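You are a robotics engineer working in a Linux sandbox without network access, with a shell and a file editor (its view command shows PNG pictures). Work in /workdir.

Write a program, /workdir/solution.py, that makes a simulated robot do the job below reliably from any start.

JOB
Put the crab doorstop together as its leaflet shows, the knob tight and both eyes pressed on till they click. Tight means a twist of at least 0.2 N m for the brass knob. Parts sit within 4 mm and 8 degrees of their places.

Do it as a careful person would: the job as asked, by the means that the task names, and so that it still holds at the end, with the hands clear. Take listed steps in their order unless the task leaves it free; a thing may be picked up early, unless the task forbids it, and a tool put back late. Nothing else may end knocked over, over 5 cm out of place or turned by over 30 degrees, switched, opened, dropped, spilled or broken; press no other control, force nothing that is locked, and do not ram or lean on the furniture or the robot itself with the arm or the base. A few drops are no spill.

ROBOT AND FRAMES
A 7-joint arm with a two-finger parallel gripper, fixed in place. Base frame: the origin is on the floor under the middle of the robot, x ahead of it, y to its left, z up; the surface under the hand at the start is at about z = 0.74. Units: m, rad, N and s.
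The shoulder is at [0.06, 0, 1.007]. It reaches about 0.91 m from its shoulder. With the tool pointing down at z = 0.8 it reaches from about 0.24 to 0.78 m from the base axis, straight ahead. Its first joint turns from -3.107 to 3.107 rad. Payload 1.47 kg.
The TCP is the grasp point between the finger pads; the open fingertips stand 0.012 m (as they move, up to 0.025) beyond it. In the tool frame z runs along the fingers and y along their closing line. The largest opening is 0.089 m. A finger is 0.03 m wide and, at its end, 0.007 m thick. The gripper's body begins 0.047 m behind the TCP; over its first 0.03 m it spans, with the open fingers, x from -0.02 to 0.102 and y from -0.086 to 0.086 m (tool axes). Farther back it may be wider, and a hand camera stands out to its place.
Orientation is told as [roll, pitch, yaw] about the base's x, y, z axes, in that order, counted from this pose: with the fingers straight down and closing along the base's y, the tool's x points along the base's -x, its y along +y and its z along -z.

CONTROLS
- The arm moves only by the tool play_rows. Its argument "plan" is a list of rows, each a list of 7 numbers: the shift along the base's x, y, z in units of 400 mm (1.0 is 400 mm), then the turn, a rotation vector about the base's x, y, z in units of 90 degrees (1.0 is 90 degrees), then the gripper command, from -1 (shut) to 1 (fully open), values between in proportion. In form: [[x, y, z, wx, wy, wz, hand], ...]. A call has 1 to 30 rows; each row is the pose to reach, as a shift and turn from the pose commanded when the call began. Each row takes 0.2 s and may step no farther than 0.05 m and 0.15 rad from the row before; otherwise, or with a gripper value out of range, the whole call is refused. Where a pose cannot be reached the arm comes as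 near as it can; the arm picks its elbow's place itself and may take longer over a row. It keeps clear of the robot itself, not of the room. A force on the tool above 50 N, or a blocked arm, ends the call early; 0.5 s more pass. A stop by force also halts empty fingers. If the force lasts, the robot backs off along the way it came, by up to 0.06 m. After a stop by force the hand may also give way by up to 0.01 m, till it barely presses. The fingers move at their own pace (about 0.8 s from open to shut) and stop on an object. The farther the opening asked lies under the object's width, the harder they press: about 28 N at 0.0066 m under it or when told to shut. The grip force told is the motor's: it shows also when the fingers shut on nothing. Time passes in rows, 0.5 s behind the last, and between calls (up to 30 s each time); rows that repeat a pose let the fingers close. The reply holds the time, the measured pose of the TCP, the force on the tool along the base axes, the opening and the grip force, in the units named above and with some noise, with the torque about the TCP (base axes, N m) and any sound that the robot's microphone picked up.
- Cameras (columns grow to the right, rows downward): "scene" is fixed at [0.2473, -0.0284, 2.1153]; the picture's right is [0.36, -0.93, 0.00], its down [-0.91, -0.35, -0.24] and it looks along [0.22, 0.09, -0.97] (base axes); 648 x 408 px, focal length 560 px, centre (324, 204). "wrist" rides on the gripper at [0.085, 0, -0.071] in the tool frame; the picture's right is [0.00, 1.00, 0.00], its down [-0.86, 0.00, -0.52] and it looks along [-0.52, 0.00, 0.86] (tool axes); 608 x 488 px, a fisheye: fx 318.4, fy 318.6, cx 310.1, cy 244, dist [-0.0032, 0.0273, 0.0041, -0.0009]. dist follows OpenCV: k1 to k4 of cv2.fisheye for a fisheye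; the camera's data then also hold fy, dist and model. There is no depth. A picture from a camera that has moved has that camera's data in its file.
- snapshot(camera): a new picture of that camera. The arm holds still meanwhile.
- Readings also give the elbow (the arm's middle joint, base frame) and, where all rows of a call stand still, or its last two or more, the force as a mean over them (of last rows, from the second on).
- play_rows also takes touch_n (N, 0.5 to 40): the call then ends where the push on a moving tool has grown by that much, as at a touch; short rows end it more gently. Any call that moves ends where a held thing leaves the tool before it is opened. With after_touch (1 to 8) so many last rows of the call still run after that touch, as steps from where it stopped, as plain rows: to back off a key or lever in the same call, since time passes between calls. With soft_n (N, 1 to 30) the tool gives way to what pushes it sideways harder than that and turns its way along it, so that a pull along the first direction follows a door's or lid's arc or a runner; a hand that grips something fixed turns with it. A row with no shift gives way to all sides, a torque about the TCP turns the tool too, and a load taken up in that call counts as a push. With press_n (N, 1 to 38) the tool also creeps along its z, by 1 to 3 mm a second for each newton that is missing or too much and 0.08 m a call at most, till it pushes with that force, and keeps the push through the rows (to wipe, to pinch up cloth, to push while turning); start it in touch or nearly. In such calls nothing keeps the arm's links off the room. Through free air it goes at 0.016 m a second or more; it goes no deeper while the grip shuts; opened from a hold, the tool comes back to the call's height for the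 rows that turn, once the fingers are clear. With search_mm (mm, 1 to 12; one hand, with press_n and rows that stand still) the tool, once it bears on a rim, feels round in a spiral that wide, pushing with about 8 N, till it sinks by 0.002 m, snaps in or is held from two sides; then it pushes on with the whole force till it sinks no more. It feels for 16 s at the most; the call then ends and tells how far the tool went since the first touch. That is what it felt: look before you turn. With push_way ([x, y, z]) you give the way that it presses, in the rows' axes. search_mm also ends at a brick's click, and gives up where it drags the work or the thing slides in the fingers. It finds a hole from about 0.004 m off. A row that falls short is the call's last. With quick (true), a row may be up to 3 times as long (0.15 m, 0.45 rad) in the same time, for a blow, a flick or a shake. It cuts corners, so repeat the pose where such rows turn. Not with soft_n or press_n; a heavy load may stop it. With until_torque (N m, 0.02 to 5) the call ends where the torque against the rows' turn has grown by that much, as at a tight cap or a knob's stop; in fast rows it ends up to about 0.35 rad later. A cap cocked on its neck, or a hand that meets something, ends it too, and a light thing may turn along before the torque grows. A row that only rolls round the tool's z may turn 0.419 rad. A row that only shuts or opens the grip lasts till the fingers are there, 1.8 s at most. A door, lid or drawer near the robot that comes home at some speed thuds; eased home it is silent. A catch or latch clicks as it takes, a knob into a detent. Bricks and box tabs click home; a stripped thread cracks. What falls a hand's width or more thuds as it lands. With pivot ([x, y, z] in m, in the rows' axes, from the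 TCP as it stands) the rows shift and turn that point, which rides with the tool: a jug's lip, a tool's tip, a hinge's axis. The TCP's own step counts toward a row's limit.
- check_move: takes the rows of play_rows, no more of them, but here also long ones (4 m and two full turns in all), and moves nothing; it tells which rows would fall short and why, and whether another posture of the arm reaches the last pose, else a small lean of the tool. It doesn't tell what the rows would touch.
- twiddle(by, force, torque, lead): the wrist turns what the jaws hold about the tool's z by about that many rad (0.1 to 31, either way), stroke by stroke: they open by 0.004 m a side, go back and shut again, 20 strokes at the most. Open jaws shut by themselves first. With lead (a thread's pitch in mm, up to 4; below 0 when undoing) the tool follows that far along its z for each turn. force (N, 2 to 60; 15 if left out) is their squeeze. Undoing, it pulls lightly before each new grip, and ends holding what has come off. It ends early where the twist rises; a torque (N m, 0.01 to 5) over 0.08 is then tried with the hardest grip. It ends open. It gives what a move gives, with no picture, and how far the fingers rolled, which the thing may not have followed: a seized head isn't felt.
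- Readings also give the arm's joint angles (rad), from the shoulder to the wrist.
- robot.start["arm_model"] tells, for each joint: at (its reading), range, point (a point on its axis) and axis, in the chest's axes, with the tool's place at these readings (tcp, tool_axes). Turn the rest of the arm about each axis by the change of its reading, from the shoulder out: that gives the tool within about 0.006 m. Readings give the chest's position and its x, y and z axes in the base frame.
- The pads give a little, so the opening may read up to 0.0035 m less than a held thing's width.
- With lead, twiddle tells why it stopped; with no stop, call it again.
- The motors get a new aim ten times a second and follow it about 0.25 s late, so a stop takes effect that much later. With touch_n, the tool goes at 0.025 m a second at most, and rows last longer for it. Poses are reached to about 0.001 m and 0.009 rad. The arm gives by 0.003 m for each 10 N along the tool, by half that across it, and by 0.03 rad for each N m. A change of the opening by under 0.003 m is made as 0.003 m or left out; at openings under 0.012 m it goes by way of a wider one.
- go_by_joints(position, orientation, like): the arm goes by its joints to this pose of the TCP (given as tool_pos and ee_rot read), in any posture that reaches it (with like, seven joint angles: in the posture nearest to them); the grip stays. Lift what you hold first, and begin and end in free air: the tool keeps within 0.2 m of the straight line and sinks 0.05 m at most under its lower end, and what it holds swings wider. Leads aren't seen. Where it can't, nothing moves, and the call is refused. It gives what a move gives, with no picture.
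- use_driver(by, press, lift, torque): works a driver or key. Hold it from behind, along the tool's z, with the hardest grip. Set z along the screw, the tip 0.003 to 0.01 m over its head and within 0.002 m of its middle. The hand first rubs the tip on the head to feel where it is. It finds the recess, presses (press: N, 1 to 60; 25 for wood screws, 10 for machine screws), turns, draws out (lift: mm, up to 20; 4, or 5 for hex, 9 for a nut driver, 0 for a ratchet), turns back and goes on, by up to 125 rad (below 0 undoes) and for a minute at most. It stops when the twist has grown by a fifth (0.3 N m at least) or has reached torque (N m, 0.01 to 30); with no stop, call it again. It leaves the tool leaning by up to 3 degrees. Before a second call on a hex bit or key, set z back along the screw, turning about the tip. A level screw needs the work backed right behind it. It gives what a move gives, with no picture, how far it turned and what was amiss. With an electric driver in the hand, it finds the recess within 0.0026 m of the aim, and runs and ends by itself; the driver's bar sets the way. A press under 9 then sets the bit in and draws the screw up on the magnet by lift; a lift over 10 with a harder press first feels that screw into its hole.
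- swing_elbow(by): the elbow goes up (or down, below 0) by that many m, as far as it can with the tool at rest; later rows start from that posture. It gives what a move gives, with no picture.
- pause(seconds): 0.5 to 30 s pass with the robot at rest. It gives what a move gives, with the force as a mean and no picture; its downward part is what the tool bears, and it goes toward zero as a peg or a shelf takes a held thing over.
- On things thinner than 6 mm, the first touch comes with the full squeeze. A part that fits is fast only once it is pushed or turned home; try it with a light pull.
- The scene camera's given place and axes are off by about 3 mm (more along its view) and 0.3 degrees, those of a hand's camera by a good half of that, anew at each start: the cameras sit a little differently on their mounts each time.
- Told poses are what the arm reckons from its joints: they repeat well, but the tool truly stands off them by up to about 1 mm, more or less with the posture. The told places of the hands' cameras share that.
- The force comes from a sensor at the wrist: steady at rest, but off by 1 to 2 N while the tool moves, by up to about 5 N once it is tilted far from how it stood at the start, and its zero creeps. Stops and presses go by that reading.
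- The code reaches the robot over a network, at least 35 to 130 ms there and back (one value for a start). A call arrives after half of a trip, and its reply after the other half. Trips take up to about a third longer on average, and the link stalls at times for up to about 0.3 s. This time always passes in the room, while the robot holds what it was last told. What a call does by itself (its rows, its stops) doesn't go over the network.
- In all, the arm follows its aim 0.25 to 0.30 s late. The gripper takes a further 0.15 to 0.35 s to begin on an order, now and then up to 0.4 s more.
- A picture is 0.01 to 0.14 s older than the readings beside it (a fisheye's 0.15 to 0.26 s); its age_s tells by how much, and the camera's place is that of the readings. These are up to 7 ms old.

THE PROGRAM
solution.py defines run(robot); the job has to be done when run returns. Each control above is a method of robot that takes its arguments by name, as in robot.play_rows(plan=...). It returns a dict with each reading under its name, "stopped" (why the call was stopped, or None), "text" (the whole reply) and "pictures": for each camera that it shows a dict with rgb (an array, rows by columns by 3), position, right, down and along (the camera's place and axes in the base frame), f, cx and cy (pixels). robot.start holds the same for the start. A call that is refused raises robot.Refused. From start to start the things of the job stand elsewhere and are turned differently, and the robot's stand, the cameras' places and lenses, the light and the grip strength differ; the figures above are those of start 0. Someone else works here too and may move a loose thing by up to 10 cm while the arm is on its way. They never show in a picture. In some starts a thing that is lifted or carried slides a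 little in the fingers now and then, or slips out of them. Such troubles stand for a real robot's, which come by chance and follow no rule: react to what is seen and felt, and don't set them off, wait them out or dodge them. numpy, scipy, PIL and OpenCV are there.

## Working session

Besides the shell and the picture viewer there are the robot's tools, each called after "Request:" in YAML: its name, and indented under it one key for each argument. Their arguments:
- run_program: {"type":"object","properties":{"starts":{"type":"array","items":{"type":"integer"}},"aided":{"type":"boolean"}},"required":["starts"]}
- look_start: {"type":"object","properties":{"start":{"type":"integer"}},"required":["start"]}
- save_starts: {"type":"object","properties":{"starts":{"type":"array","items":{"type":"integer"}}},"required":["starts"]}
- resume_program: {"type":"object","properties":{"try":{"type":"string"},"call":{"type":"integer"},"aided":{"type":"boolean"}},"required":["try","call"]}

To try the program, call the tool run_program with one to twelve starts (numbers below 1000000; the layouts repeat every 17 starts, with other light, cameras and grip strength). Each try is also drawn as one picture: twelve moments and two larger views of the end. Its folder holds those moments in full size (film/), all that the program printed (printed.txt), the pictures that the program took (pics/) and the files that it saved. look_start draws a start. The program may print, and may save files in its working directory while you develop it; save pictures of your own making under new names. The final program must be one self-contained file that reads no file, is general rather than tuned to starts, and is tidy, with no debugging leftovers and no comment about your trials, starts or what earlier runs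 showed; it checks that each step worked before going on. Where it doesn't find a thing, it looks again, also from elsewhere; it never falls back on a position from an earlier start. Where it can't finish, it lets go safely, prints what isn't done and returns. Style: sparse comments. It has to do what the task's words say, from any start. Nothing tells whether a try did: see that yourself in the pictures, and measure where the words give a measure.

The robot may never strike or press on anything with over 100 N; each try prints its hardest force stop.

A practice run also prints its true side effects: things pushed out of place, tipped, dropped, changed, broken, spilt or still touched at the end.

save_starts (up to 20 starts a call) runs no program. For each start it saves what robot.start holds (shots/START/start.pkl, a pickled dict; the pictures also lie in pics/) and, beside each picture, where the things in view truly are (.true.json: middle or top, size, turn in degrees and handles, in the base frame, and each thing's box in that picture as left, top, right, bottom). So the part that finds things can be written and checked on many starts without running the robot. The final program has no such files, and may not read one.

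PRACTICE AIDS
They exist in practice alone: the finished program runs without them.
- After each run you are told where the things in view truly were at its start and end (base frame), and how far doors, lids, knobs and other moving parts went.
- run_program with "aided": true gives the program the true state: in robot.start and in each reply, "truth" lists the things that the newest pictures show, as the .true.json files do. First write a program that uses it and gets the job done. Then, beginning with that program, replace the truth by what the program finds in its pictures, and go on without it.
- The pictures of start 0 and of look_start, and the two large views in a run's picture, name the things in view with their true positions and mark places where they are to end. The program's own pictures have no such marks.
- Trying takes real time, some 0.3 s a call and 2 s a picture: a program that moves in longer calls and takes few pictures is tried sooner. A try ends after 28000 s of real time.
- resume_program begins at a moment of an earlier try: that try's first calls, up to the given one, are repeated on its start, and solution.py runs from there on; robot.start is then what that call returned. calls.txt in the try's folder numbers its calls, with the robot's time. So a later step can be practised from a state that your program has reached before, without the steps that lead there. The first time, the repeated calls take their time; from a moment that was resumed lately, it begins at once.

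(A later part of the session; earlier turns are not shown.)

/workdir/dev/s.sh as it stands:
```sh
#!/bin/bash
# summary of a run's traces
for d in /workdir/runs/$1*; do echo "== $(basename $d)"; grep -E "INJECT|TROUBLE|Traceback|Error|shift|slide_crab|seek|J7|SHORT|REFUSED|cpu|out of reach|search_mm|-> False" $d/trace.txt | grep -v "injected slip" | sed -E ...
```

Request:
run_program:
  starts: [102,103,104,105,106,107,108,109,110]

```text
start 102: the program ran to its end; ended at 753 s after 404 calls; force stops 0; side effects: none; picture: runs/026_start102/film.png
truly, at the start (base frame, m): walking leg middle [0.557, 0.413, 0.775], turned -163.0 degrees; swimming paddle middle [0.569, 0.38, 0.769], turned -163.0 degrees; walking leg middle [0.578, 0.346, 0.775], turned -163.0 degrees; pincer middle [0.579, 0.31, 0.778], turned -163.0 degrees; walking leg middle [0.598, 0.279, 0.775], turned -163.0 degrees; walking leg middle [0.569, -0.148, 0.775], turned -155.0 degrees; pincer middle [0.575, -0.183, 0.778], turned -155.0 degrees; walking leg middle [0.598, -0.211, 0.775], turned -155.0 degrees; walking leg middle [0.613, -0.243, 0.775], turned -155.0 degrees; swimming paddle middle [0.629, -0.274, 0.769], turned -155.0 degrees; carapace middle [0.728, 0.292, 0.752], turned -89.0 degrees; brass knob middle [0.732, -0.178, 0.751], turned -108.0 degrees; crab eye middle [0.771, -0.275, 0.752], turned -86.0 degrees; crab eye middle [0.726, -0.299, 0.752], turned -117.0 degrees; crab belly middle [0.72, 0.04, 0.775], turned -90.0 degrees; peg board middle [0.588, -0.216, 0.755], turned -65.0 degrees
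truly, at the end (base frame, m): walking leg middle [0.745, 0.13, 0.769], turned 62.0 degrees; swimming paddle middle [0.774, 0.091, 0.763], turned 30.0 degrees; walking leg middle [0.704, 0.144, 0.769], turned 88.0 degrees; pincer middle [0.619, 0.095, 0.772], turned 152.0 degrees; walking leg middle [0.663, 0.133, 0.769], turned 115.0 degrees; walking leg middle [0.663, -0.055, 0.769], turned -115.0 degrees; pincer middle [0.619, -0.018, 0.772], turned -152.0 degrees; walking leg middle [0.705, -0.067, 0.769], turned -88.0 degrees; walking leg middle [0.746, -0.052, 0.769], turned -62.0 degrees; swimming paddle middle [0.774, -0.012, 0.763], turned -30.0 degrees; carapace middle [0.703, 0.039, 0.782], turned -90.0 degrees; brass knob middle [0.702, 0.039, 0.806], turned -134.0 degrees; crab eye middle [0.661, 0.056, 0.796], turned -86.0 degrees; crab eye middle [0.661, 0.022, 0.796], turned -116.0 degrees; peg board middle [0.568, 0.343, 0.755], turned -73.0 degrees; green pane middle [0.575, 0.49, 0.795], turned 0.0 degrees
The crab doorstop is together.

start 103: the program ran to its end; ended at 773 s after 426 calls; force stops 0; side effects: none; picture: runs/026_start103/film.png
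truly, at the start (base frame, m): walking leg middle [0.461, 0.309, 0.775], turned -151.0 degrees; swimming paddle middle [0.479, 0.279, 0.769], turned -151.0 degrees; walking leg middle [0.495, 0.248, 0.775], turned -151.0 degrees; pincer middle [0.504, 0.213, 0.778], turned -151.0 degrees; walking leg middle [0.529, 0.187, 0.775], turned -151.0 degrees; walking leg middle [0.541, -0.156, 0.775], turned 176.0 degrees; pincer middle [0.529, -0.19, 0.778], turned 176.0 degrees; walking leg middle [0.536, -0.226, 0.775], turned 176.0 degrees; walking leg middle [0.534, -0.26, 0.775], turned 176.0 degrees; swimming paddle middle [0.533, -0.295, 0.769], turned 176.0 degrees; carapace middle [0.744, 0.349, 0.752], turned -102.0 degrees; brass knob middle [0.777, -0.082, 0.751], turned -106.0 degrees; crab eye middle [0.806, -0.251, 0.752], turned -83.0 degrees; crab eye middle [0.7, -0.309, 0.752], turned -87.0 degrees; peg board middle [0.526, -0.225, 0.755], turned -94.0 degrees
truly, at the end (base frame, m): walking leg middle [0.736, 0.119, 0.769], turned 64.0 degrees; swimming paddle middle [0.766, 0.08, 0.763], turned 31.0 degrees; walking leg middle [0.695, 0.133, 0.769], turned 89.0 degrees; pincer middle [0.612, 0.082, 0.772], turned 153.0 degrees; walking leg middle [0.654, 0.12, 0.769], turned 116.0 degrees; walking leg middle [0.658, -0.068, 0.769], turned -113.0 degrees; pincer middle [0.614, -0.031, 0.772], turned -151.0 degrees; walking leg middle [0.699, -0.078, 0.769], turned -87.0 degrees; walking leg middle [0.74, -0.063, 0.769], turned -61.0 degrees; swimming paddle middle [0.768, -0.023, 0.763], turned -29.0 degrees; carapace middle [0.695, 0.027, 0.782], turned -89.0 degrees; brass knob middle [0.695, 0.027, 0.806], turned -129.0 degrees; crab eye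 middle [0.652, 0.043, 0.796], turned -78.0 degrees; crab eye middle [0.653, 0.009, 0.796], turned -82.0 degrees; peg board middle [0.486, 0.243, 0.755], turned -61.0 degrees; green pane middle [0.575, 0.49, 0.795], turned 0.0 degrees
The crab doorstop is together.

start 104: the program ran to its end; ended at 694 s after 386 calls; force stops 0; side effects: none; picture: runs/026_start104/film.png
truly, at the start (base frame, m): walking leg middle [0.614, 0.416, 0.775], turned 172.0 degrees; swimming paddle middle [0.611, 0.382, 0.769], turned 172.0 degrees; walking leg middle [0.605, 0.347, 0.775], turned 172.0 degrees; pincer middle [0.591, 0.314, 0.778], turned 172.0 degrees; walking leg middle [0.595, 0.278, 0.775], turned 172.0 degrees; walking leg middle [0.476, -0.032, 0.775], turned -173.0 degrees; pincer middle [0.471, -0.068, 0.778], turned -173.0 degrees; walking leg middle [0.484, -0.102, 0.775], turned -173.0 degrees; walking leg middle [0.488, -0.137, 0.775], turned -173.0 degrees; swimming paddle middle [0.494, -0.171, 0.769], turned -173.0 degrees; carapace middle [0.764, 0.33, 0.752], turned -92.0 degrees; brass knob middle [0.683, -0.228, 0.751], turned -78.0 degrees; crab eye middle [0.825, -0.282, 0.752], turned -118.0 degrees; crab eye middle [0.61, -0.272, 0.752], turned -55.0 degrees; peg board middle [0.474, -0.103, 0.755], turned -83.0 degrees; crab belly middle [0.72, 0.04, 0.775], turned -90.0 degrees
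truly, at the end (base frame, m): walking leg middle [0.763, 0.13, 0.769], turned 62.0 degrees; swimming paddle middle [0.792, 0.091, 0.763], turned 30.0 degrees; walking leg middle [0.722, 0.145, 0.769], turned 88.0 degrees; pincer middle [0.638, 0.096, 0.772], turned 152.0 degrees; walking leg middle [0.681, 0.134, 0.769], turned 115.0 degrees; walking leg middle [0.681, -0.055, 0.769], turned -115.0 degrees; pincer middle [0.638, -0.017, 0.772], turned -152.0 degrees; walking leg middle [0.723, -0.066, 0.769], turned -88.0 degrees; walking leg middle [0.763, -0.051, 0.769], turned -62.0 degrees; swimming paddle middle [0.792, -0.012, 0.763], turned -30.0 degrees; carapace middle [0.721, 0.039, 0.782], turned -90.0 degrees; brass knob middle [0.72, 0.04, 0.806], turned -99.0 degrees; crab eye middle [0.679, 0.056, 0.796], turned -119.0 degrees; crab eye middle [0.679, 0.022, 0.796], turned -54.0 degrees; peg board middle [0.595, 0.348, 0.755], turned -98.0 degrees; green pane middle [0.575, 0.49, 0.795], turned 0.0 degrees
The crab doorstop is together.

start 105: the program ran to its end; ended at 831 s after 438 calls; force stops 0; side effects: none; picture: runs/026_start105/film.png
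truly, at the start (base frame, m): walking leg middle [0.524, 0.253, 0.775], turned -156.0 degrees; swimming paddle middle [0.539, 0.222, 0.769], turned -156.0 degrees; walking leg middle [0.552, 0.189, 0.775], turned -156.0 degrees; pincer middle [0.557, 0.153, 0.778], turned -156.0 degrees; walking leg middle [0.58, 0.125, 0.775], turned -156.0 degrees; walking leg middle [0.65, -0.119, 0.775], turned 158.0 degrees; pincer middle [0.628, -0.148, 0.778], turned 158.0 degrees; walking leg middle [0.624, -0.184, 0.775], turned 158.0 degrees; walking leg middle [0.61, -0.216, 0.775], turned 158.0 degrees; swimming paddle middle [0.598, -0.249, 0.769], turned 158.0 degrees; carapace middle [0.731, 0.314, 0.752], turned -91.0 degrees; brass knob middle [0.757, -0.197, 0.751], turned -88.0 degrees; crab eye middle [0.764, -0.143, 0.752], turned -121.0 degrees; crab eye middle [0.811, -0.274, 0.752], turned -75.0 degrees; peg board middle [0.542, 0.185, 0.755], turned -66.0 degrees; green pane middle [0.575, 0.49, 0.795], turned 0.0 degrees
truly, at the end (base frame, m): walking leg middle [0.751, 0.133, 0.769], turned 61.0 degrees; swimming paddle middle [0.778, -0.01, 0.763], turned -30.0 degrees; walking leg middle [0.71, 0.148, 0.769], turned 88.0 degrees; pincer middle [0.625, 0.099, 0.772], turned 152.0 degrees; walking leg middle [0.668, 0.137, 0.769], turned 114.0 degrees; walking leg middle [0.667, -0.051, 0.769], turned -115.0 degrees; pincer middle [0.624, -0.013, 0.772], turned -153.0 degrees; walking leg middle [0.708, -0.063, 0.769], turned -89.0 degrees; walking leg middle [0.749, -0.049, 0.769], turned -63.0 degrees; swimming paddle middle [0.779, 0.094, 0.763], turned 30.0 degrees; carapace middle [0.707, 0.043, 0.782], turned -91.0 degrees; brass knob middle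 [0.707, 0.042, 0.806], turned -108.0 degrees; crab eye middle [0.664, 0.026, 0.796], turned -60.0 degrees; crab eye middle [0.664, 0.06, 0.796], turned -76.0 degrees; peg board middle [0.542, 0.185, 0.755], turned -66.0 degrees; green pane middle [0.575, 0.49, 0.795], turned 0.0 degrees
The crab doorstop is together.

start 106: the program ran to its end; ended at 839 s after 506 calls; force stops 0; side effects: none; picture: runs/026_start106/film.png
truly, at the start (base frame, m): walking leg middle [0.526, 0.24, 0.775], turned 154.0 degrees; swimming paddle middle [0.512, 0.208, 0.769], turned 154.0 degrees; walking leg middle [0.495, 0.177, 0.775], turned 154.0 degrees; pincer middle [0.471, 0.15, 0.778], turned 154.0 degrees; walking leg middle [0.464, 0.114, 0.775], turned 154.0 degrees; walking leg middle [0.488, -0.13, 0.775], turned -168.0 degrees; pincer middle [0.486, -0.166, 0.778], turned -168.0 degrees; walking leg middle [0.503, -0.198, 0.775], turned -168.0 degrees; walking leg middle [0.511, -0.233, 0.775], turned -168.0 degrees; swimming paddle middle [0.519, -0.266, 0.769], turned -168.0 degrees; carapace middle [0.671, 0.26, 0.752], turned -90.0 degrees; brass knob middle [0.652, -0.147, 0.751], turned -53.0 degrees; crab eye middle [0.798, -0.262, 0.752], turned -83.0 degrees; crab eye middle [0.711, -0.325, 0.752], turned -108.0 degrees; peg board middle [0.493, -0.201, 0.755], turned -78.0 degrees
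truly, at the end (base frame, m): walking leg middle [0.696, 0.131, 0.769], turned 89.0 degrees; swimming paddle middle [0.767, 0.079, 0.763], turned 31.0 degrees; walking leg middle [0.656, 0.12, 0.769], turned 115.0 degrees; pincer middle [0.613, 0.081, 0.772], turned 153.0 degrees; walking leg middle [0.738, 0.118, 0.769], turned 63.0 degrees; walking leg middle [0.658, -0.068, 0.769], turned -114.0 degrees; pincer middle [0.614, -0.032, 0.772], turned -151.0 degrees; walking leg middle [0.699, -0.079, 0.769], turned -87.0 degrees; walking leg middle [0.74, -0.064, 0.769], turned -61.0 degrees; swimming paddle middle [0.768, -0.025, 0.763], turned -30.0 degrees; carapace middle [0.697, 0.026, 0.782], turned -89.0 degrees; brass knob middle [0.696, 0.026, 0.806], turned -75.0 degrees; crab eye middle [0.654, 0.042, 0.796], turned -75.0 degrees; crab eye middle [0.654, 0.008, 0.796], turned -107.0 degrees; peg board middle [0.486, 0.182, 0.755], turned -116.0 degrees; green pane middle [0.575, 0.49, 0.795], turned 0.0 degrees
The crab doorstop is together.

start 107: the program ran to its end; ended at 773 s after 437 calls; force stops 0; side effects: none; picture: runs/026_start107/film.png
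truly, at the start (base frame, m): walking leg middle [0.522, 0.289, 0.775], turned -151.0 degrees; swimming paddle middle [0.541, 0.259, 0.769], turned -151.0 degrees; walking leg middle [0.556, 0.228, 0.775], turned -151.0 degrees; pincer middle [0.565, 0.192, 0.778], turned -151.0 degrees; walking leg middle [0.591, 0.166, 0.775], turned -151.0 degrees; walking leg middle [0.605, -0.146, 0.775], turned 145.0 degrees; pincer middle [0.577, -0.17, 0.778], turned 145.0 degrees; walking leg middle [0.565, -0.204, 0.775], turned 145.0 degrees; walking leg middle [0.545, -0.232, 0.775], turned 145.0 degrees; swimming paddle middle [0.526, -0.262, 0.769], turned 145.0 degrees; carapace middle [0.741, 0.245, 0.752], turned -95.0 degrees; brass knob middle [0.795, -0.095, 0.751], turned -84.0 degrees; crab eye middle [0.699, -0.168, 0.752], turned -53.0 degrees; crab eye middle [0.713, -0.285, 0.752], turned -114.0 degrees; peg board middle [0.556, -0.198, 0.755], turned -125.0 degrees
truly, at the end (base frame, m): walking leg middle [0.763, 0.131, 0.769], turned 62.0 degrees; swimming paddle middle [0.792, -0.012, 0.763], turned -30.0 degrees; walking leg middle [0.723, 0.145, 0.769], turned 88.0 degrees; pincer middle [0.637, 0.096, 0.772], turned 152.0 degrees; walking leg middle [0.682, 0.134, 0.769], turned 114.0 degrees; walking leg middle [0.681, -0.054, 0.769], turned -114.0 degrees; pincer middle [0.638, -0.017, 0.772], turned -152.0 degrees; walking leg middle [0.722, -0.066, 0.769], turned -89.0 degrees; walking leg middle [0.763, -0.051, 0.769], turned -62.0 degrees; swimming paddle middle [0.792, 0.091, 0.763], turned 30.0 degrees; carapace middle [0.72, 0.04, 0.782], turned -90.0 degrees; brass knob middle [0.72, 0.04, 0.806], turned -103.0 degrees; crab eye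 middle [0.678, 0.023, 0.796], turned -53.0 degrees; crab eye middle [0.678, 0.057, 0.796], turned -115.0 degrees; peg board middle [0.547, 0.222, 0.755], turned -61.0 degrees; green pane middle [0.575, 0.49, 0.795], turned 0.0 degrees
The crab doorstop is together.

start 108: the program ran to its end; ended at 709 s after 393 calls; force stops 0; side effects: none; picture: runs/026_start108/film.png
truly, at the start (base frame, m): walking leg middle [0.603, 0.314, 0.775], turned 159.0 degrees; swimming paddle middle [0.591, 0.281, 0.769], turned 159.0 degrees; walking leg middle [0.577, 0.248, 0.775], turned 159.0 degrees; pincer middle [0.556, 0.219, 0.778], turned 159.0 degrees; walking leg middle [0.552, 0.183, 0.775], turned 159.0 degrees; walking leg middle [0.611, -0.179, 0.775], turned 179.0 degrees; pincer middle [0.6, -0.214, 0.778], turned 179.0 degrees; walking leg middle [0.609, -0.249, 0.775], turned 179.0 degrees; walking leg middle [0.608, -0.284, 0.775], turned 179.0 degrees; swimming paddle middle [0.609, -0.319, 0.769], turned 179.0 degrees; carapace middle [0.742, 0.349, 0.752], turned -92.0 degrees; brass knob middle [0.707, -0.172, 0.751], turned -85.0 degrees; crab eye middle [0.683, -0.124, 0.752], turned -102.0 degrees; crab eye middle [0.71, -0.29, 0.752], turned -72.0 degrees; crab belly middle [0.72, 0.04, 0.775], turned -90.0 degrees; peg board middle [0.568, 0.252, 0.755], turned -111.0 degrees
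truly, at the end (base frame, m): walking leg middle [0.763, 0.131, 0.769], turned 62.0 degrees; swimming paddle middle [0.792, -0.012, 0.763], turned -30.0 degrees; walking leg middle [0.722, 0.145, 0.769], turned 88.0 degrees; pincer middle [0.638, 0.096, 0.772], turned 152.0 degrees; walking leg middle [0.681, 0.134, 0.769], turned 115.0 degrees; walking leg middle [0.681, -0.054, 0.769], turned -115.0 degrees; pincer middle [0.638, -0.017, 0.772], turned -151.0 degrees; walking leg middle [0.722, -0.066, 0.769], turned -88.0 degrees; walking leg middle [0.763, -0.051, 0.769], turned -62.0 degrees; swimming paddle middle [0.792, 0.091, 0.763], turned 30.0 degrees; carapace middle [0.72, 0.04, 0.782], turned -90.0 degrees; brass knob middle [0.72, 0.04, 0.806], turned -102.0 degrees; crab eye middle [0.677, 0.023, 0.796], turned -103.0 degrees; crab eye middle [0.678, 0.057, 0.796], turned -72.0 degrees; peg board middle [0.568, 0.252, 0.755], turned -111.0 degrees; green pane middle [0.575, 0.49, 0.795], turned 0.0 degrees
The crab doorstop is together.

start 109: the program ran to its end; ended at 744 s after 411 calls; force stops 0; side effects: none; picture: runs/026_start109/film.png
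truly, at the start (base frame, m): walking leg middle [0.536, 0.26, 0.775], turned 144.0 degrees; swimming paddle middle [0.517, 0.231, 0.769], turned 144.0 degrees; walking leg middle [0.495, 0.203, 0.775], turned 144.0 degrees; pincer middle [0.467, 0.18, 0.778], turned 144.0 degrees; walking leg middle [0.454, 0.146, 0.775], turned 144.0 degrees; walking leg middle [0.575, -0.131, 0.775], turned 154.0 degrees; pincer middle [0.552, -0.159, 0.778], turned 154.0 degrees; walking leg middle [0.545, -0.194, 0.775], turned 154.0 degrees; walking leg middle [0.53, -0.226, 0.775], turned 154.0 degrees; swimming paddle middle [0.516, -0.258, 0.769], turned 154.0 degrees; carapace middle [0.772, 0.285, 0.752], turned -92.0 degrees; brass knob middle [0.782, -0.201, 0.751], turned -53.0 degrees; crab eye middle [0.817, -0.277, 0.752], turned -119.0 degrees; crab eye middle [0.655, -0.228, 0.752], turned -97.0 degrees; peg board middle [0.486, 0.209, 0.755], turned -126.0 degrees; peg board middle [0.535, -0.19, 0.755], turned -116.0 degrees
truly, at the end (base frame, m): walking leg middle [0.722, 0.146, 0.769], turned 88.0 degrees; swimming paddle middle [0.792, -0.011, 0.763], turned -30.0 degrees; walking leg middle [0.68, 0.134, 0.769], turned 115.0 degrees; pincer middle [0.638, 0.097, 0.772], turned 152.0 degrees; walking leg middle [0.763, 0.131, 0.769], turned 62.0 degrees; walking leg middle [0.68, -0.054, 0.769], turned -115.0 degrees; pincer middle [0.638, -0.017, 0.772], turned -152.0 degrees; walking leg middle [0.722, -0.065, 0.769], turned -88.0 degrees; walking leg middle [0.763, -0.051, 0.769], turned -62.0 degrees; swimming paddle middle [0.792, 0.092, 0.763], turned 30.0 degrees; carapace middle [0.72, 0.041, 0.782], turned -90.0 degrees; brass knob middle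 [0.72, 0.04, 0.806], turned -83.0 degrees; crab eye middle [0.677, 0.058, 0.796], turned -121.0 degrees; crab eye middle [0.677, 0.024, 0.796], turned -99.0 degrees; peg board middle [0.486, 0.209, 0.755], turned -126.0 degrees; green pane middle [0.575, 0.49, 0.795], turned 0.0 degrees
The crab doorstop is together.

start 110: the program ran to its end; ended at 771 s after 442 calls; force stops 0; side effects: none; picture: runs/026_start110/film.png
truly, at the start (base frame, m): walking leg middle [0.594, 0.403, 0.775], turned -176.0 degrees; swimming paddle middle [0.598, 0.368, 0.769], turned -176.0 degrees; walking leg middle [0.598, 0.333, 0.775], turned -176.0 degrees; pincer middle [0.591, 0.298, 0.778], turned -176.0 degrees; walking leg middle [0.603, 0.263, 0.775], turned -176.0 degrees; walking leg middle [0.601, -0.1, 0.775], turned -168.0 degrees; pincer middle [0.599, -0.136, 0.778], turned -168.0 degrees; walking leg middle [0.616, -0.168, 0.775], turned -168.0 degrees; walking leg middle [0.623, -0.203, 0.775], turned -168.0 degrees; swimming paddle middle [0.631, -0.237, 0.769], turned -168.0 degrees; carapace middle [0.754, 0.282, 0.752], turned -99.0 degrees; brass knob middle [0.787, -0.17, 0.751], turned -63.0 degrees; crab eye middle [0.714, -0.215, 0.752], turned -87.0 degrees; crab eye middle [0.716, -0.273, 0.752], turned -103.0 degrees; peg board middle [0.605, -0.171, 0.755], turned -78.0 degrees; crab belly middle [0.72, 0.04, 0.775], turned -90.0 degrees
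truly, at the end (base frame, m): walking leg middle [0.776, 0.122, 0.769], turned 61.0 degrees; swimming paddle middle [0.804, 0.083, 0.763], turned 30.0 degrees; walking leg middle [0.735, 0.137, 0.769], turned 88.0 degrees; pincer middle [0.65, 0.089, 0.772], turned 152.0 degrees; walking leg middle [0.694, 0.127, 0.769], turned 114.0 degrees; walking leg middle [0.692, -0.062, 0.769], turned -115.0 degrees; pincer middle [0.649, -0.024, 0.772], turned -152.0 degrees; walking leg middle [0.733, -0.073, 0.769], turned -88.0 degrees; walking leg middle [0.774, -0.059, 0.769], turned -63.0 degrees; swimming paddle middle [0.803, -0.02, 0.763], turned -30.0 degrees; carapace middle [0.732, 0.032, 0.782], turned -91.0 degrees; brass knob middle [0.731, 0.032, 0.806], turned -95.0 degrees; crab eye middle [0.689, 0.016, 0.796], turned -90.0 degrees; crab eye middle [0.69, 0.05, 0.796], turned -105.0 degrees; peg board middle [0.588, 0.333, 0.755], turned -86.0 degrees; green pane middle [0.575, 0.49, 0.795], turned 0.0 degrees
The crab doorstop is together.
```

```bash
cd /workdir; dev/s.sh 026 120 14
```

```text
== 026_start102
[ 21 38] slide_crab 
[359 753] cpu 22
The crab doorstop is together.
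== 026_start103
[ 21 34] slide_crab 
[ 34 61] shift knob[776,-81,-0,0,0,0] w31,awk7 [748,-152,0,0,0,0]
[322 688] search [0, 0, 0] | stopped in row 12: it sank and bears again, or is held from two sides
[377 773] cpu 22
The crab doorstop is together.
== 026_start104
[342 694] cpu 21
The crab doorstop is together.
== 026_start105
[ 21 38] slide_crab 
[280 498] shift knob[755,-195,-0,-0,-0,-0] w31,awk7 [732,-200,0,0,0,-0]
[388 831] cpu 52
The crab doorstop is together.
== 026_start106
[ 21 34] slide_crab 
[ 84 134] TROUBLE the held thing left the tool
[108 172] seek leg [669.79 170.05 15. ] v 18 leg[682,122,8,58,84,95] [87.29 0.82 0.86 0]
[108 172] shift leg[682,122,8,58,84,95] w10,awk37 [594,351,8,29,-111,-112]
[133 214] shift leg[594,351,8,29,-111,-112] w11,awk29 [603,360,1,-13,-3,-151]
[441 839] cpu 30
The crab doorstop is together.
== 026_start107
[ 21 34] shift shell[739,245,0,-0,-0,-95] w38,awk7 [731,296,0,-0,-0,-125]
[ 39 68] shift knob[794,-95,-0,0,0,0] w31,awk7 [748,-152,0,0,0,0]
[388 773] cpu 23
The crab doorstop is together.
== 026_start108
[349 709] cpu 22
The crab doorstop is together.
== 026_start109
[256 423] shift knob[782,-200,0,-0,-0,0] w31,awk14 [748,-168,0,0,0,0]
[363 744] cpu 23
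The crab doorstop is together.
== 026_start110
[ 21 37] slide_crab 
[ 34 63] shift shell[754,282,0,-0,-0,-99] w52,awk14 [747,295,0,0,0,-69]
[284 457] shift knob[786,-170,-0,0,0,0] w31,awk14 [748,-168,0,0,0,0]
[392 771] cpu 24
The crab doorstop is together.
```

View /workdir/runs/026_start106/film.png

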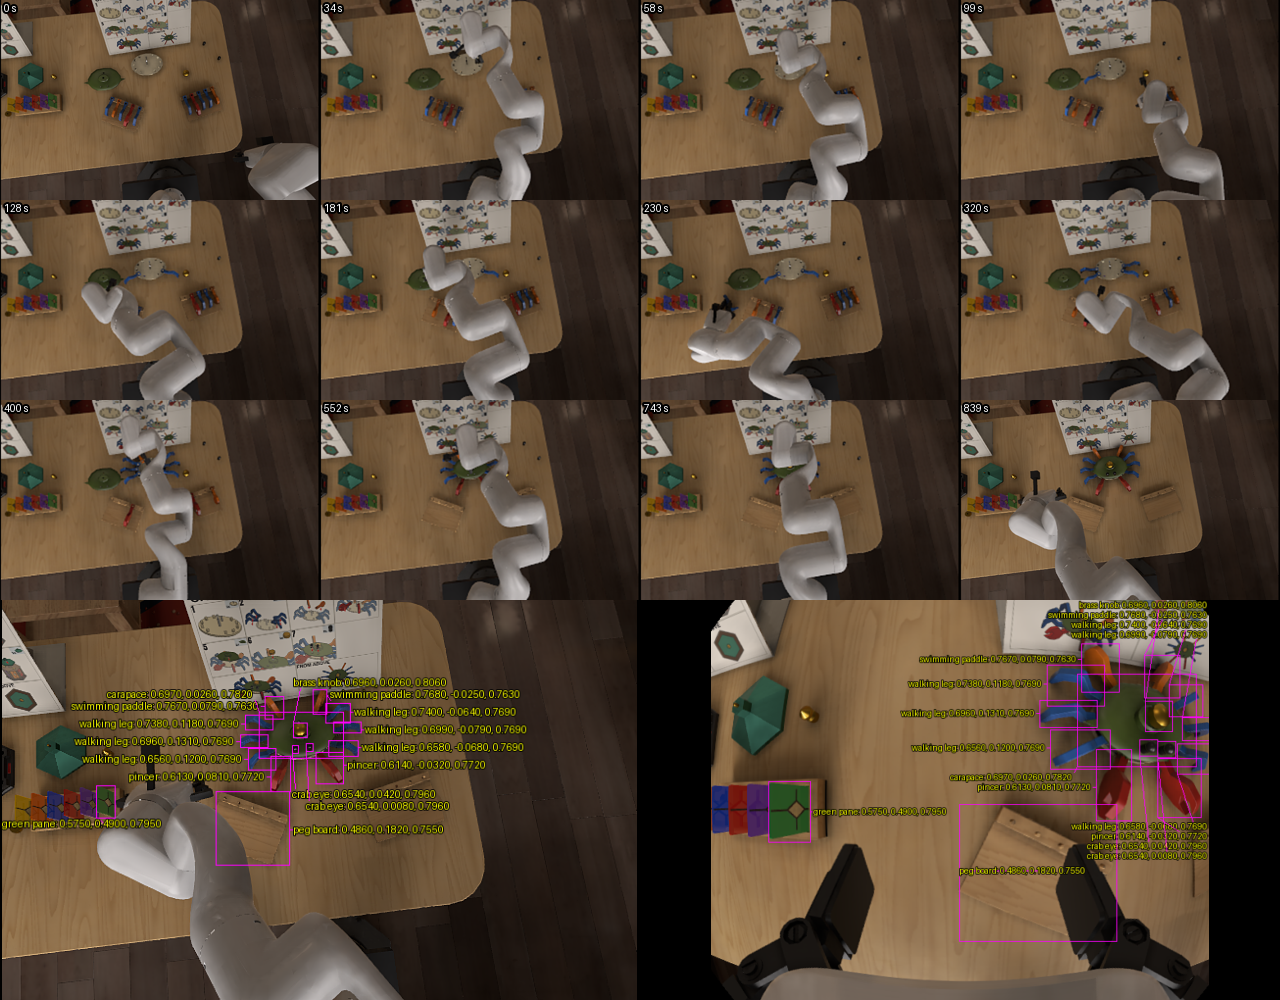

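Request:
run_program:
  starts: [111,112,113,114,115,116,117,118]

```text
start 111: the program ran to its end; ended at 856 s after 483 calls; force stops 0; side effects: none; picture: runs/027_start111/film.png
truly, at the start (base frame, m): walking leg middle [0.494, 0.248, 0.775], turned -150.0 degrees; swimming paddle middle [0.513, 0.218, 0.769], turned -150.0 degrees; walking leg middle [0.529, 0.187, 0.775], turned -150.0 degrees; pincer middle [0.538, 0.152, 0.778], turned -150.0 degrees; walking leg middle [0.563, 0.127, 0.775], turned -150.0 degrees; walking leg middle [0.495, -0.067, 0.775], turned -159.0 degrees; pincer middle [0.499, -0.103, 0.778], turned -159.0 degrees; walking leg middle [0.52, -0.133, 0.775], turned -159.0 degrees; walking leg middle [0.533, -0.165, 0.775], turned -159.0 degrees; swimming paddle middle [0.547, -0.197, 0.769], turned -159.0 degrees; carapace middle [0.719, 0.276, 0.752], turned -107.0 degrees; brass knob middle [0.753, -0.136, 0.751], turned -78.0 degrees; crab eye middle [0.793, -0.199, 0.752], turned -66.0 degrees; crab eye middle [0.676, -0.321, 0.752], turned -104.0 degrees; peg board middle [0.52, 0.182, 0.755], turned -60.0 degrees; green pane middle [0.575, 0.49, 0.795], turned 0.0 degrees
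truly, at the end (base frame, m): walking leg middle [0.761, 0.127, 0.769], turned 63.0 degrees; swimming paddle middle [0.791, 0.088, 0.763], turned 31.0 degrees; walking leg middle [0.721, 0.141, 0.769], turned 87.0 degrees; pincer middle [0.636, 0.091, 0.772], turned 153.0 degrees; walking leg middle [0.68, 0.129, 0.769], turned 114.0 degrees; walking leg middle [0.681, -0.059, 0.769], turned -115.0 degrees; pincer middle [0.637, -0.022, 0.772], turned -151.0 degrees; walking leg middle [0.722, -0.07, 0.769], turned -88.0 degrees; walking leg middle [0.763, -0.055, 0.769], turned -62.0 degrees; swimming paddle middle [0.792, -0.015, 0.763], turned -29.0 degrees; carapace middle [0.72, 0.035, 0.782], turned -89.0 degrees; brass knob middle [0.719, 0.035, 0.806], turned -102.0 degrees; crab eye middle [0.678, 0.051, 0.796], turned -66.0 degrees; crab eye middle [0.678, 0.017, 0.796], turned -104.0 degrees; peg board middle [0.52, 0.182, 0.755], turned -60.0 degrees; green pane middle [0.575, 0.49, 0.795], turned 0.0 degrees
The crab doorstop is together.

start 112: the program ran to its end; ended at 553 s after 422 calls; force stops 0; side effects: none; picture: runs/027_start112/film.png
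truly, at the start (base frame, m): walking leg middle [0.538, 0.272, 0.775], turned 173.0 degrees; swimming paddle middle [0.535, 0.237, 0.769], turned 173.0 degrees; walking leg middle [0.529, 0.202, 0.775], turned 173.0 degrees; pincer middle [0.515, 0.169, 0.778], turned 173.0 degrees; walking leg middle [0.52, 0.133, 0.775], turned 173.0 degrees; walking leg middle [0.585, -0.126, 0.775], turned 177.0 degrees; pincer middle [0.574, -0.161, 0.778], turned 177.0 degrees; walking leg middle [0.582, -0.196, 0.775], turned 177.0 degrees; walking leg middle [0.58, -0.231, 0.775], turned 177.0 degrees; swimming paddle middle [0.579, -0.266, 0.769], turned 177.0 degrees; carapace middle [0.68, 0.289, 0.752], turned -94.0 degrees; brass knob middle [0.696, -0.156, 0.751], turned -77.0 degrees; crab eye middle [0.794, -0.225, 0.752], turned -62.0 degrees; crab eye middle [0.708, -0.263, 0.752], turned -107.0 degrees; peg board middle [0.518, 0.204, 0.755], turned -97.0 degrees
truly, at the end (base frame, m): walking leg middle [0.538, 0.272, 0.775], turned 173.0 degrees; swimming paddle middle [0.535, 0.237, 0.769], turned 173.0 degrees; walking leg middle [0.529, 0.202, 0.775], turned 173.0 degrees; pincer middle [0.515, 0.169, 0.778], turned 173.0 degrees; walking leg middle [0.52, 0.133, 0.775], turned 173.0 degrees; walking leg middle [0.585, -0.126, 0.775], turned 177.0 degrees; pincer middle [0.574, -0.161, 0.778], turned 177.0 degrees; walking leg middle [0.582, -0.196, 0.775], turned 177.0 degrees; walking leg middle [0.58, -0.231, 0.775], turned 177.0 degrees; swimming paddle middle [0.579, -0.266, 0.769], turned 177.0 degrees; carapace middle [0.68, 0.289, 0.752], turned -94.0 degrees; brass knob middle [0.696, -0.156, 0.751], turned -77.0 degrees; crab eye middle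 [0.794, -0.225, 0.752], turned -62.0 degrees; crab eye middle [0.708, -0.263, 0.752], turned -107.0 degrees; peg board middle [0.518, 0.204, 0.755], turned -97.0 degrees; peg board middle [0.571, -0.196, 0.755], turned -93.0 degrees
Stopped: the belly has moved. Not fitted: walking leg, walking leg, walking leg, walking leg, walking leg, walking leg, swimming paddle, swimming paddle, pincer, pincer, carapace, brass knob, eye, eye

start 113: the program ran to its end; ended at 797 s after 429 calls; force stops 0; side effects: none; picture: runs/027_start113/film.png
truly, at the start (base frame, m): walking leg middle [0.473, 0.267, 0.775], turned -155.0 degrees; swimming paddle middle [0.489, 0.236, 0.769], turned -155.0 degrees; walking leg middle [0.503, 0.204, 0.775], turned -155.0 degrees; pincer middle [0.509, 0.168, 0.778], turned -155.0 degrees; walking leg middle [0.532, 0.14, 0.775], turned -155.0 degrees; walking leg middle [0.538, -0.066, 0.775], turned 158.0 degrees; pincer middle [0.516, -0.095, 0.778], turned 158.0 degrees; walking leg middle [0.512, -0.131, 0.775], turned 158.0 degrees; walking leg middle [0.498, -0.163, 0.775], turned 158.0 degrees; swimming paddle middle [0.486, -0.196, 0.769], turned 158.0 degrees; carapace middle [0.764, 0.343, 0.752], turned -89.0 degrees; brass knob middle [0.696, -0.085, 0.751], turned -102.0 degrees; crab eye middle [0.655, -0.292, 0.752], turned -85.0 degrees; crab eye middle [0.708, -0.183, 0.752], turned -80.0 degrees; peg board middle [0.502, -0.127, 0.755], turned -112.0 degrees
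truly, at the end (base frame, m): walking leg middle [0.748, 0.13, 0.769], turned 62.0 degrees; swimming paddle middle [0.777, 0.09, 0.763], turned 31.0 degrees; walking leg middle [0.708, 0.144, 0.769], turned 88.0 degrees; pincer middle [0.623, 0.095, 0.772], turned 152.0 degrees; walking leg middle [0.666, 0.132, 0.769], turned 115.0 degrees; walking leg middle [0.667, -0.055, 0.769], turned -114.0 degrees; pincer middle [0.623, -0.018, 0.772], turned -152.0 degrees; walking leg middle [0.749, -0.052, 0.769], turned -62.0 degrees; walking leg middle [0.708, -0.067, 0.769], turned -88.0 degrees; swimming paddle middle [0.777, -0.012, 0.763], turned -30.0 degrees; carapace middle [0.706, 0.039, 0.782], turned -90.0 degrees; brass knob middle [0.705, 0.039, 0.806], turned -134.0 degrees; crab eye middle [0.663, 0.055, 0.796], turned -79.0 degrees; crab eye middle [0.663, 0.021, 0.796], turned -80.0 degrees; peg board middle [0.493, 0.199, 0.755], turned -65.0 degrees; green pane middle [0.575, 0.49, 0.795], turned 0.0 degrees
The crab doorstop is together.

start 114: the program ran to its end; ended at 700 s after 394 calls; force stops 0; side effects: none; picture: runs/027_start114/film.png
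truly, at the start (base frame, m): walking leg middle [0.487, 0.319, 0.775], turned 176.0 degrees; swimming paddle middle [0.486, 0.284, 0.769], turned 176.0 degrees; walking leg middle [0.482, 0.249, 0.775], turned 176.0 degrees; pincer middle [0.47, 0.215, 0.778], turned 176.0 degrees; walking leg middle [0.477, 0.179, 0.775], turned 176.0 degrees; walking leg middle [0.618, -0.151, 0.775], turned -175.0 degrees; pincer middle [0.611, -0.187, 0.778], turned -175.0 degrees; walking leg middle [0.623, -0.221, 0.775], turned -175.0 degrees; walking leg middle [0.626, -0.256, 0.775], turned -175.0 degrees; swimming paddle middle [0.631, -0.29, 0.769], turned -175.0 degrees; carapace middle [0.639, 0.28, 0.752], turned -92.0 degrees; brass knob middle [0.725, -0.199, 0.751], turned -86.0 degrees; crab eye middle [0.762, -0.27, 0.752], turned -67.0 degrees; crab eye middle [0.72, -0.308, 0.752], turned -60.0 degrees; peg board middle [0.471, 0.25, 0.755], turned -94.0 degrees; green pane middle [0.575, 0.49, 0.795], turned 0.0 degrees
truly, at the end (base frame, m): walking leg middle [0.764, 0.131, 0.769], turned 62.0 degrees; swimming paddle middle [0.792, 0.091, 0.763], turned 30.0 degrees; walking leg middle [0.723, 0.145, 0.769], turned 88.0 degrees; pincer middle [0.638, 0.097, 0.772], turned 152.0 degrees; walking leg middle [0.681, 0.134, 0.769], turned 115.0 degrees; walking leg middle [0.681, -0.054, 0.769], turned -115.0 degrees; pincer middle [0.638, -0.017, 0.772], turned -152.0 degrees; walking leg middle [0.723, -0.066, 0.769], turned -88.0 degrees; walking leg middle [0.763, -0.052, 0.769], turned -62.0 degrees; swimming paddle middle [0.792, -0.012, 0.763], turned -30.0 degrees; carapace middle [0.721, 0.039, 0.782], turned -90.0 degrees; brass knob middle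 [0.72, 0.04, 0.806], turned -117.0 degrees; crab eye middle [0.679, 0.056, 0.796], turned -67.0 degrees; crab eye middle [0.679, 0.022, 0.796], turned -60.0 degrees; peg board middle [0.471, 0.25, 0.755], turned -94.0 degrees; green pane middle [0.575, 0.49, 0.795], turned 0.0 degrees
The crab doorstop is together.

start 115: the program ran to its end; ended at 722 s after 398 calls; force stops 0; side effects: none; picture: runs/027_start115/film.png
truly, at the start (base frame, m): walking leg middle [0.514, 0.397, 0.775], turned -159.0 degrees; swimming paddle middle [0.528, 0.365, 0.769], turned -159.0 degrees; walking leg middle [0.539, 0.332, 0.775], turned -159.0 degrees; pincer middle [0.543, 0.296, 0.778], turned -159.0 degrees; walking leg middle [0.564, 0.267, 0.775], turned -159.0 degrees; walking leg middle [0.538, -0.106, 0.775], turned 161.0 degrees; pincer middle [0.517, -0.136, 0.778], turned 161.0 degrees; walking leg middle [0.515, -0.172, 0.775], turned 161.0 degrees; walking leg middle [0.503, -0.205, 0.775], turned 161.0 degrees; swimming paddle middle [0.493, -0.239, 0.769], turned 161.0 degrees; carapace middle [0.723, 0.29, 0.752], turned -95.0 degrees; brass knob middle [0.644, -0.141, 0.751], turned -55.0 degrees; crab eye middle [0.807, -0.242, 0.752], turned -90.0 degrees; crab eye middle [0.793, -0.302, 0.752], turned -127.0 degrees; peg board middle [0.53, 0.328, 0.755], turned -69.0 degrees; peg board middle [0.505, -0.169, 0.755], turned -109.0 degrees
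truly, at the end (base frame, m): walking leg middle [0.758, 0.13, 0.769], turned 62.0 degrees; swimming paddle middle [0.787, 0.09, 0.763], turned 30.0 degrees; walking leg middle [0.718, 0.144, 0.769], turned 87.0 degrees; pincer middle [0.633, 0.095, 0.772], turned 152.0 degrees; walking leg middle [0.676, 0.133, 0.769], turned 115.0 degrees; walking leg middle [0.675, -0.056, 0.769], turned -115.0 degrees; pincer middle [0.632, -0.018, 0.772], turned -152.0 degrees; walking leg middle [0.717, -0.067, 0.769], turned -88.0 degrees; walking leg middle [0.758, -0.053, 0.769], turned -62.0 degrees; swimming paddle middle [0.787, -0.013, 0.763], turned -30.0 degrees; carapace middle [0.715, 0.038, 0.782], turned -90.0 degrees; brass knob middle [0.715, 0.038, 0.806], turned -86.0 degrees; crab eye middle [0.672, 0.021, 0.796], turned -90.0 degrees; crab eye middle [0.672, 0.055, 0.796], turned -128.0 degrees; peg board middle [0.53, 0.328, 0.755], turned -69.0 degrees; green pane middle [0.575, 0.49, 0.795], turned 0.0 degrees
The crab doorstop is together.

start 116: the program ran to its end; ended at 713 s after 397 calls; force stops 0; side effects: none; picture: runs/027_start116/film.png
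truly, at the start (base frame, m): walking leg middle [0.559, 0.383, 0.775], turned -154.0 degrees; swimming paddle middle [0.576, 0.352, 0.769], turned -154.0 degrees; walking leg middle [0.59, 0.32, 0.775], turned -154.0 degrees; pincer middle [0.597, 0.284, 0.778], turned -154.0 degrees; walking leg middle [0.62, 0.257, 0.775], turned -154.0 degrees; walking leg middle [0.578, -0.133, 0.775], turned 174.0 degrees; pincer middle [0.565, -0.167, 0.778], turned 174.0 degrees; walking leg middle [0.571, -0.203, 0.775], turned 174.0 degrees; walking leg middle [0.567, -0.237, 0.775], turned 174.0 degrees; swimming paddle middle [0.565, -0.272, 0.769], turned 174.0 degrees; carapace middle [0.753, 0.294, 0.752], turned -88.0 degrees; brass knob middle [0.684, -0.111, 0.751], turned -98.0 degrees; crab eye middle [0.758, -0.216, 0.752], turned -67.0 degrees; crab eye middle [0.808, -0.228, 0.752], turned -124.0 degrees; peg board middle [0.561, -0.202, 0.755], turned -96.0 degrees; crab belly middle [0.72, 0.04, 0.775], turned -90.0 degrees
truly, at the end (base frame, m): walking leg middle [0.764, 0.131, 0.769], turned 62.0 degrees; swimming paddle middle [0.792, 0.091, 0.763], turned 30.0 degrees; walking leg middle [0.723, 0.145, 0.769], turned 88.0 degrees; pincer middle [0.638, 0.096, 0.772], turned 152.0 degrees; walking leg middle [0.682, 0.134, 0.769], turned 114.0 degrees; walking leg middle [0.681, -0.054, 0.769], turned -115.0 degrees; pincer middle [0.638, -0.017, 0.772], turned -152.0 degrees; walking leg middle [0.723, -0.066, 0.769], turned -88.0 degrees; walking leg middle [0.764, -0.051, 0.769], turned -62.0 degrees; swimming paddle middle [0.792, -0.012, 0.763], turned -30.0 degrees; carapace middle [0.721, 0.04, 0.782], turned -91.0 degrees; brass knob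 middle [0.72, 0.04, 0.806], turned -124.0 degrees; crab eye middle [0.678, 0.024, 0.796], turned -68.0 degrees; crab eye middle [0.679, 0.058, 0.796], turned -141.0 degrees; peg board middle [0.58, 0.315, 0.755], turned -64.0 degrees; green pane middle [0.575, 0.49, 0.795], turned 0.0 degrees
The crab doorstop is together.

start 117: the program ran to its end; ended at 796 s after 461 calls; force stops 0; side effects: none; picture: runs/027_start117/film.png
truly, at the start (base frame, m): walking leg middle [0.608, 0.345, 0.775], turned 178.0 degrees; swimming paddle middle [0.609, 0.31, 0.769], turned 178.0 degrees; walking leg middle [0.606, 0.275, 0.775], turned 178.0 degrees; pincer middle [0.596, 0.24, 0.778], turned 178.0 degrees; walking leg middle [0.604, 0.205, 0.775], turned 178.0 degrees; walking leg middle [0.631, -0.152, 0.775], turned 149.0 degrees; pincer middle [0.605, -0.177, 0.778], turned 149.0 degrees; walking leg middle [0.595, -0.212, 0.775], turned 149.0 degrees; walking leg middle [0.578, -0.242, 0.775], turned 149.0 degrees; swimming paddle middle [0.561, -0.273, 0.769], turned 149.0 degrees; carapace middle [0.745, 0.317, 0.752], turned -86.0 degrees; brass knob middle [0.627, -0.056, 0.751], turned -63.0 degrees; crab eye middle [0.808, -0.231, 0.752], turned -75.0 degrees; crab eye middle [0.768, -0.297, 0.752], turned -60.0 degrees; peg board middle [0.586, -0.207, 0.755], turned -121.0 degrees
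truly, at the end (base frame, m): walking leg middle [0.762, 0.132, 0.769], turned 64.0 degrees; swimming paddle middle [0.792, -0.012, 0.763], turned -31.0 degrees; walking leg middle [0.723, 0.145, 0.769], turned 88.0 degrees; pincer middle [0.638, 0.097, 0.772], turned 152.0 degrees; walking leg middle [0.68, 0.134, 0.769], turned 115.0 degrees; walking leg middle [0.681, -0.054, 0.769], turned -115.0 degrees; pincer middle [0.638, -0.016, 0.772], turned -152.0 degrees; walking leg middle [0.722, -0.065, 0.769], turned -88.0 degrees; walking leg middle [0.762, -0.051, 0.769], turned -62.0 degrees; swimming paddle middle [0.792, 0.091, 0.763], turned 30.0 degrees; carapace middle [0.72, 0.04, 0.782], turned -90.0 degrees; brass knob middle [0.72, 0.04, 0.806], turned -25.0 degrees; crab eye middle [0.677, 0.057, 0.796], turned -74.0 degrees; crab eye middle [0.677, 0.023, 0.796], turned -60.0 degrees; peg board middle [0.596, 0.275, 0.755], turned -92.0 degrees; green pane middle [0.575, 0.49, 0.795], turned 0.0 degrees
The crab doorstop is together.

start 118: the program ran to its end; ended at 705 s after 402 calls; force stops 0; side effects: none; picture: runs/027_start118/film.png
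truly, at the start (base frame, m): walking leg middle [0.493, 0.31, 0.775], turned -175.0 degrees; swimming paddle middle [0.498, 0.275, 0.769], turned -175.0 degrees; walking leg middle [0.499, 0.24, 0.775], turned -175.0 degrees; pincer middle [0.493, 0.205, 0.778], turned -175.0 degrees; walking leg middle [0.506, 0.171, 0.775], turned -175.0 degrees; walking leg middle [0.509, -0.146, 0.775], turned -169.0 degrees; pincer middle [0.506, -0.182, 0.778], turned -169.0 degrees; walking leg middle [0.522, -0.215, 0.775], turned -169.0 degrees; walking leg middle [0.529, -0.249, 0.775], turned -169.0 degrees; swimming paddle middle [0.537, -0.283, 0.769], turned -169.0 degrees; carapace middle [0.669, 0.326, 0.752], turned -76.0 degrees; brass knob middle [0.715, -0.177, 0.751], turned -99.0 degrees; crab eye middle [0.647, -0.268, 0.752], turned -101.0 degrees; crab eye middle [0.796, -0.198, 0.752], turned -75.0 degrees; peg board middle [0.512, -0.217, 0.755], turned -79.0 degrees
truly, at the end (base frame, m): walking leg middle [0.747, 0.132, 0.769], turned 63.0 degrees; swimming paddle middle [0.777, 0.092, 0.763], turned 30.0 degrees; walking leg middle [0.707, 0.146, 0.769], turned 88.0 degrees; pincer middle [0.622, 0.097, 0.772], turned 152.0 degrees; walking leg middle [0.665, 0.134, 0.769], turned 115.0 degrees; walking leg middle [0.666, -0.054, 0.769], turned -115.0 degrees; pincer middle [0.623, -0.017, 0.772], turned -152.0 degrees; walking leg middle [0.708, -0.065, 0.769], turned -88.0 degrees; walking leg middle [0.748, -0.051, 0.769], turned -62.0 degrees; swimming paddle middle [0.777, -0.011, 0.763], turned -30.0 degrees; carapace middle [0.705, 0.041, 0.782], turned -90.0 degrees; brass knob middle [0.705, 0.041, 0.806], turned -113.0 degrees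; crab eye middle [0.663, 0.023, 0.796], turned -102.0 degrees; crab eye middle [0.662, 0.057, 0.796], turned -74.0 degrees; peg board middle [0.489, 0.239, 0.755], turned -85.0 degrees; green pane middle [0.575, 0.49, 0.795], turned 0.0 degrees
The crab doorstop is together.
```

```bash
cd /workdir; dev/s.sh 027 110 9; head -14 runs/027_start112/trace.txt | cut -c1-200
```

```text
== 027_start111
[ 21 37] slide_crab 
[ 34 61] slide_crab 
[ 47 78] slide_crab 
[317 516] seek shell [672.16 326.58 15. ] v 49 shell[679,332,0,-0,-0,-107] [0. 0.89 0.84 0.9 ]
[429 856] cpu 27
The crab doorstop is together.
== 027_start112
[ 21 34] TROUBLE the belly has moved
[ 44 73] TROUBLE the belly has moved
[ 67 111] TROUBLE the belly has moved
[ 90 150] TROUBLE the belly has moved
[113 189] TROUBLE the belly has moved
[136 228] TROUBLE the belly has moved
[159 268] TROUBLE the belly has moved
[182 308] TROUBLE the belly has moved
[205 348] TROUBLE the belly has moved
Stopped: the belly has moved. Not fitted: walking leg, walking leg, walking leg, walking l
== 027_start113
[ 21 36] shift knob[695,-86,-0,0,0,-0] w31,awk0 [652,-152,0,0,0,-0]
[ 39 71] slide_crab 
[304 508] search [0, -0, -0] | stopped in row 12: it sank and bears again, or is held from two sides
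[354 753] search [0, 0, 0] | stopped in row 12: it sank and bears again, or is held from two sides
[380 796] cpu 25
The crab doorstop is together.
== 027_start114
[349 700] cpu 20
The crab doorstop is together.
== 027_start115
[ 21 37] slide_crab 
[353 722] cpu 21
The crab doorstop is together.
== 027_start116
[246 394] shift knob[684,-112,-0,-0,0,-0] w31,awk15 [684,-152,0,0,0,-0]
[351 712] cpu 21
The crab doorstop is together.
== 027_start117
[273 439] TROUBLE the carapace does not go on
[284 453] shift shell[718,41,86,0,-0,-90] w52,awk14 [507,40,0,-0,-0,-90]
[405 796] cpu 24
The crab doorstop is together.
== 027_start118
[ 21 35] slide_crab 
[356 705] cpu 21
The crab doorstop is together.
[  1     4] go_by_joints {} z 260.3 F [-0.1  0.7  0.2] Tz -0.01 gap 0.0889 [0.024, -0.29, -0.023, 2.243, -0.005, 1.185, 0.005]
[  1     4] recover
[  3     6]  begin
[ 12    16]   look_round  112
[ 21    34]   mount error [ 1.6   0.35 -1.98 -0.19 -0.26  0.23] belly [718.74  40.1   -0.    -0.    -0.   -90.14]
[ 21    34]   TROUBLE the belly has moved
[ 21    34] recover
[ 23    38]  play_rows {'touch_n': 8} z 149.8 F [ 0.2  0.3 -0.2] Tz 0.01 gap 0.0889 
[ 24    39]  begin
[ 33    51]   look_round  112
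[ 35    57]    go_by_joints {} z 259.7 F [0.2 0.1 0. ] Tz -0.01 gap 0.0889 [-0.007, -0.286, 0.007, 2.239, 0.0, 1.187, -0.002]
[ 44    73]   mount error [ 1.54  0.56 -1.87 -0.14 -0.17  0.09] belly [718.44  39.69  -0.     0.     0.   -89.98]
[ 44    73]   TROUBLE the belly has moved
[ 44    73] recover
```

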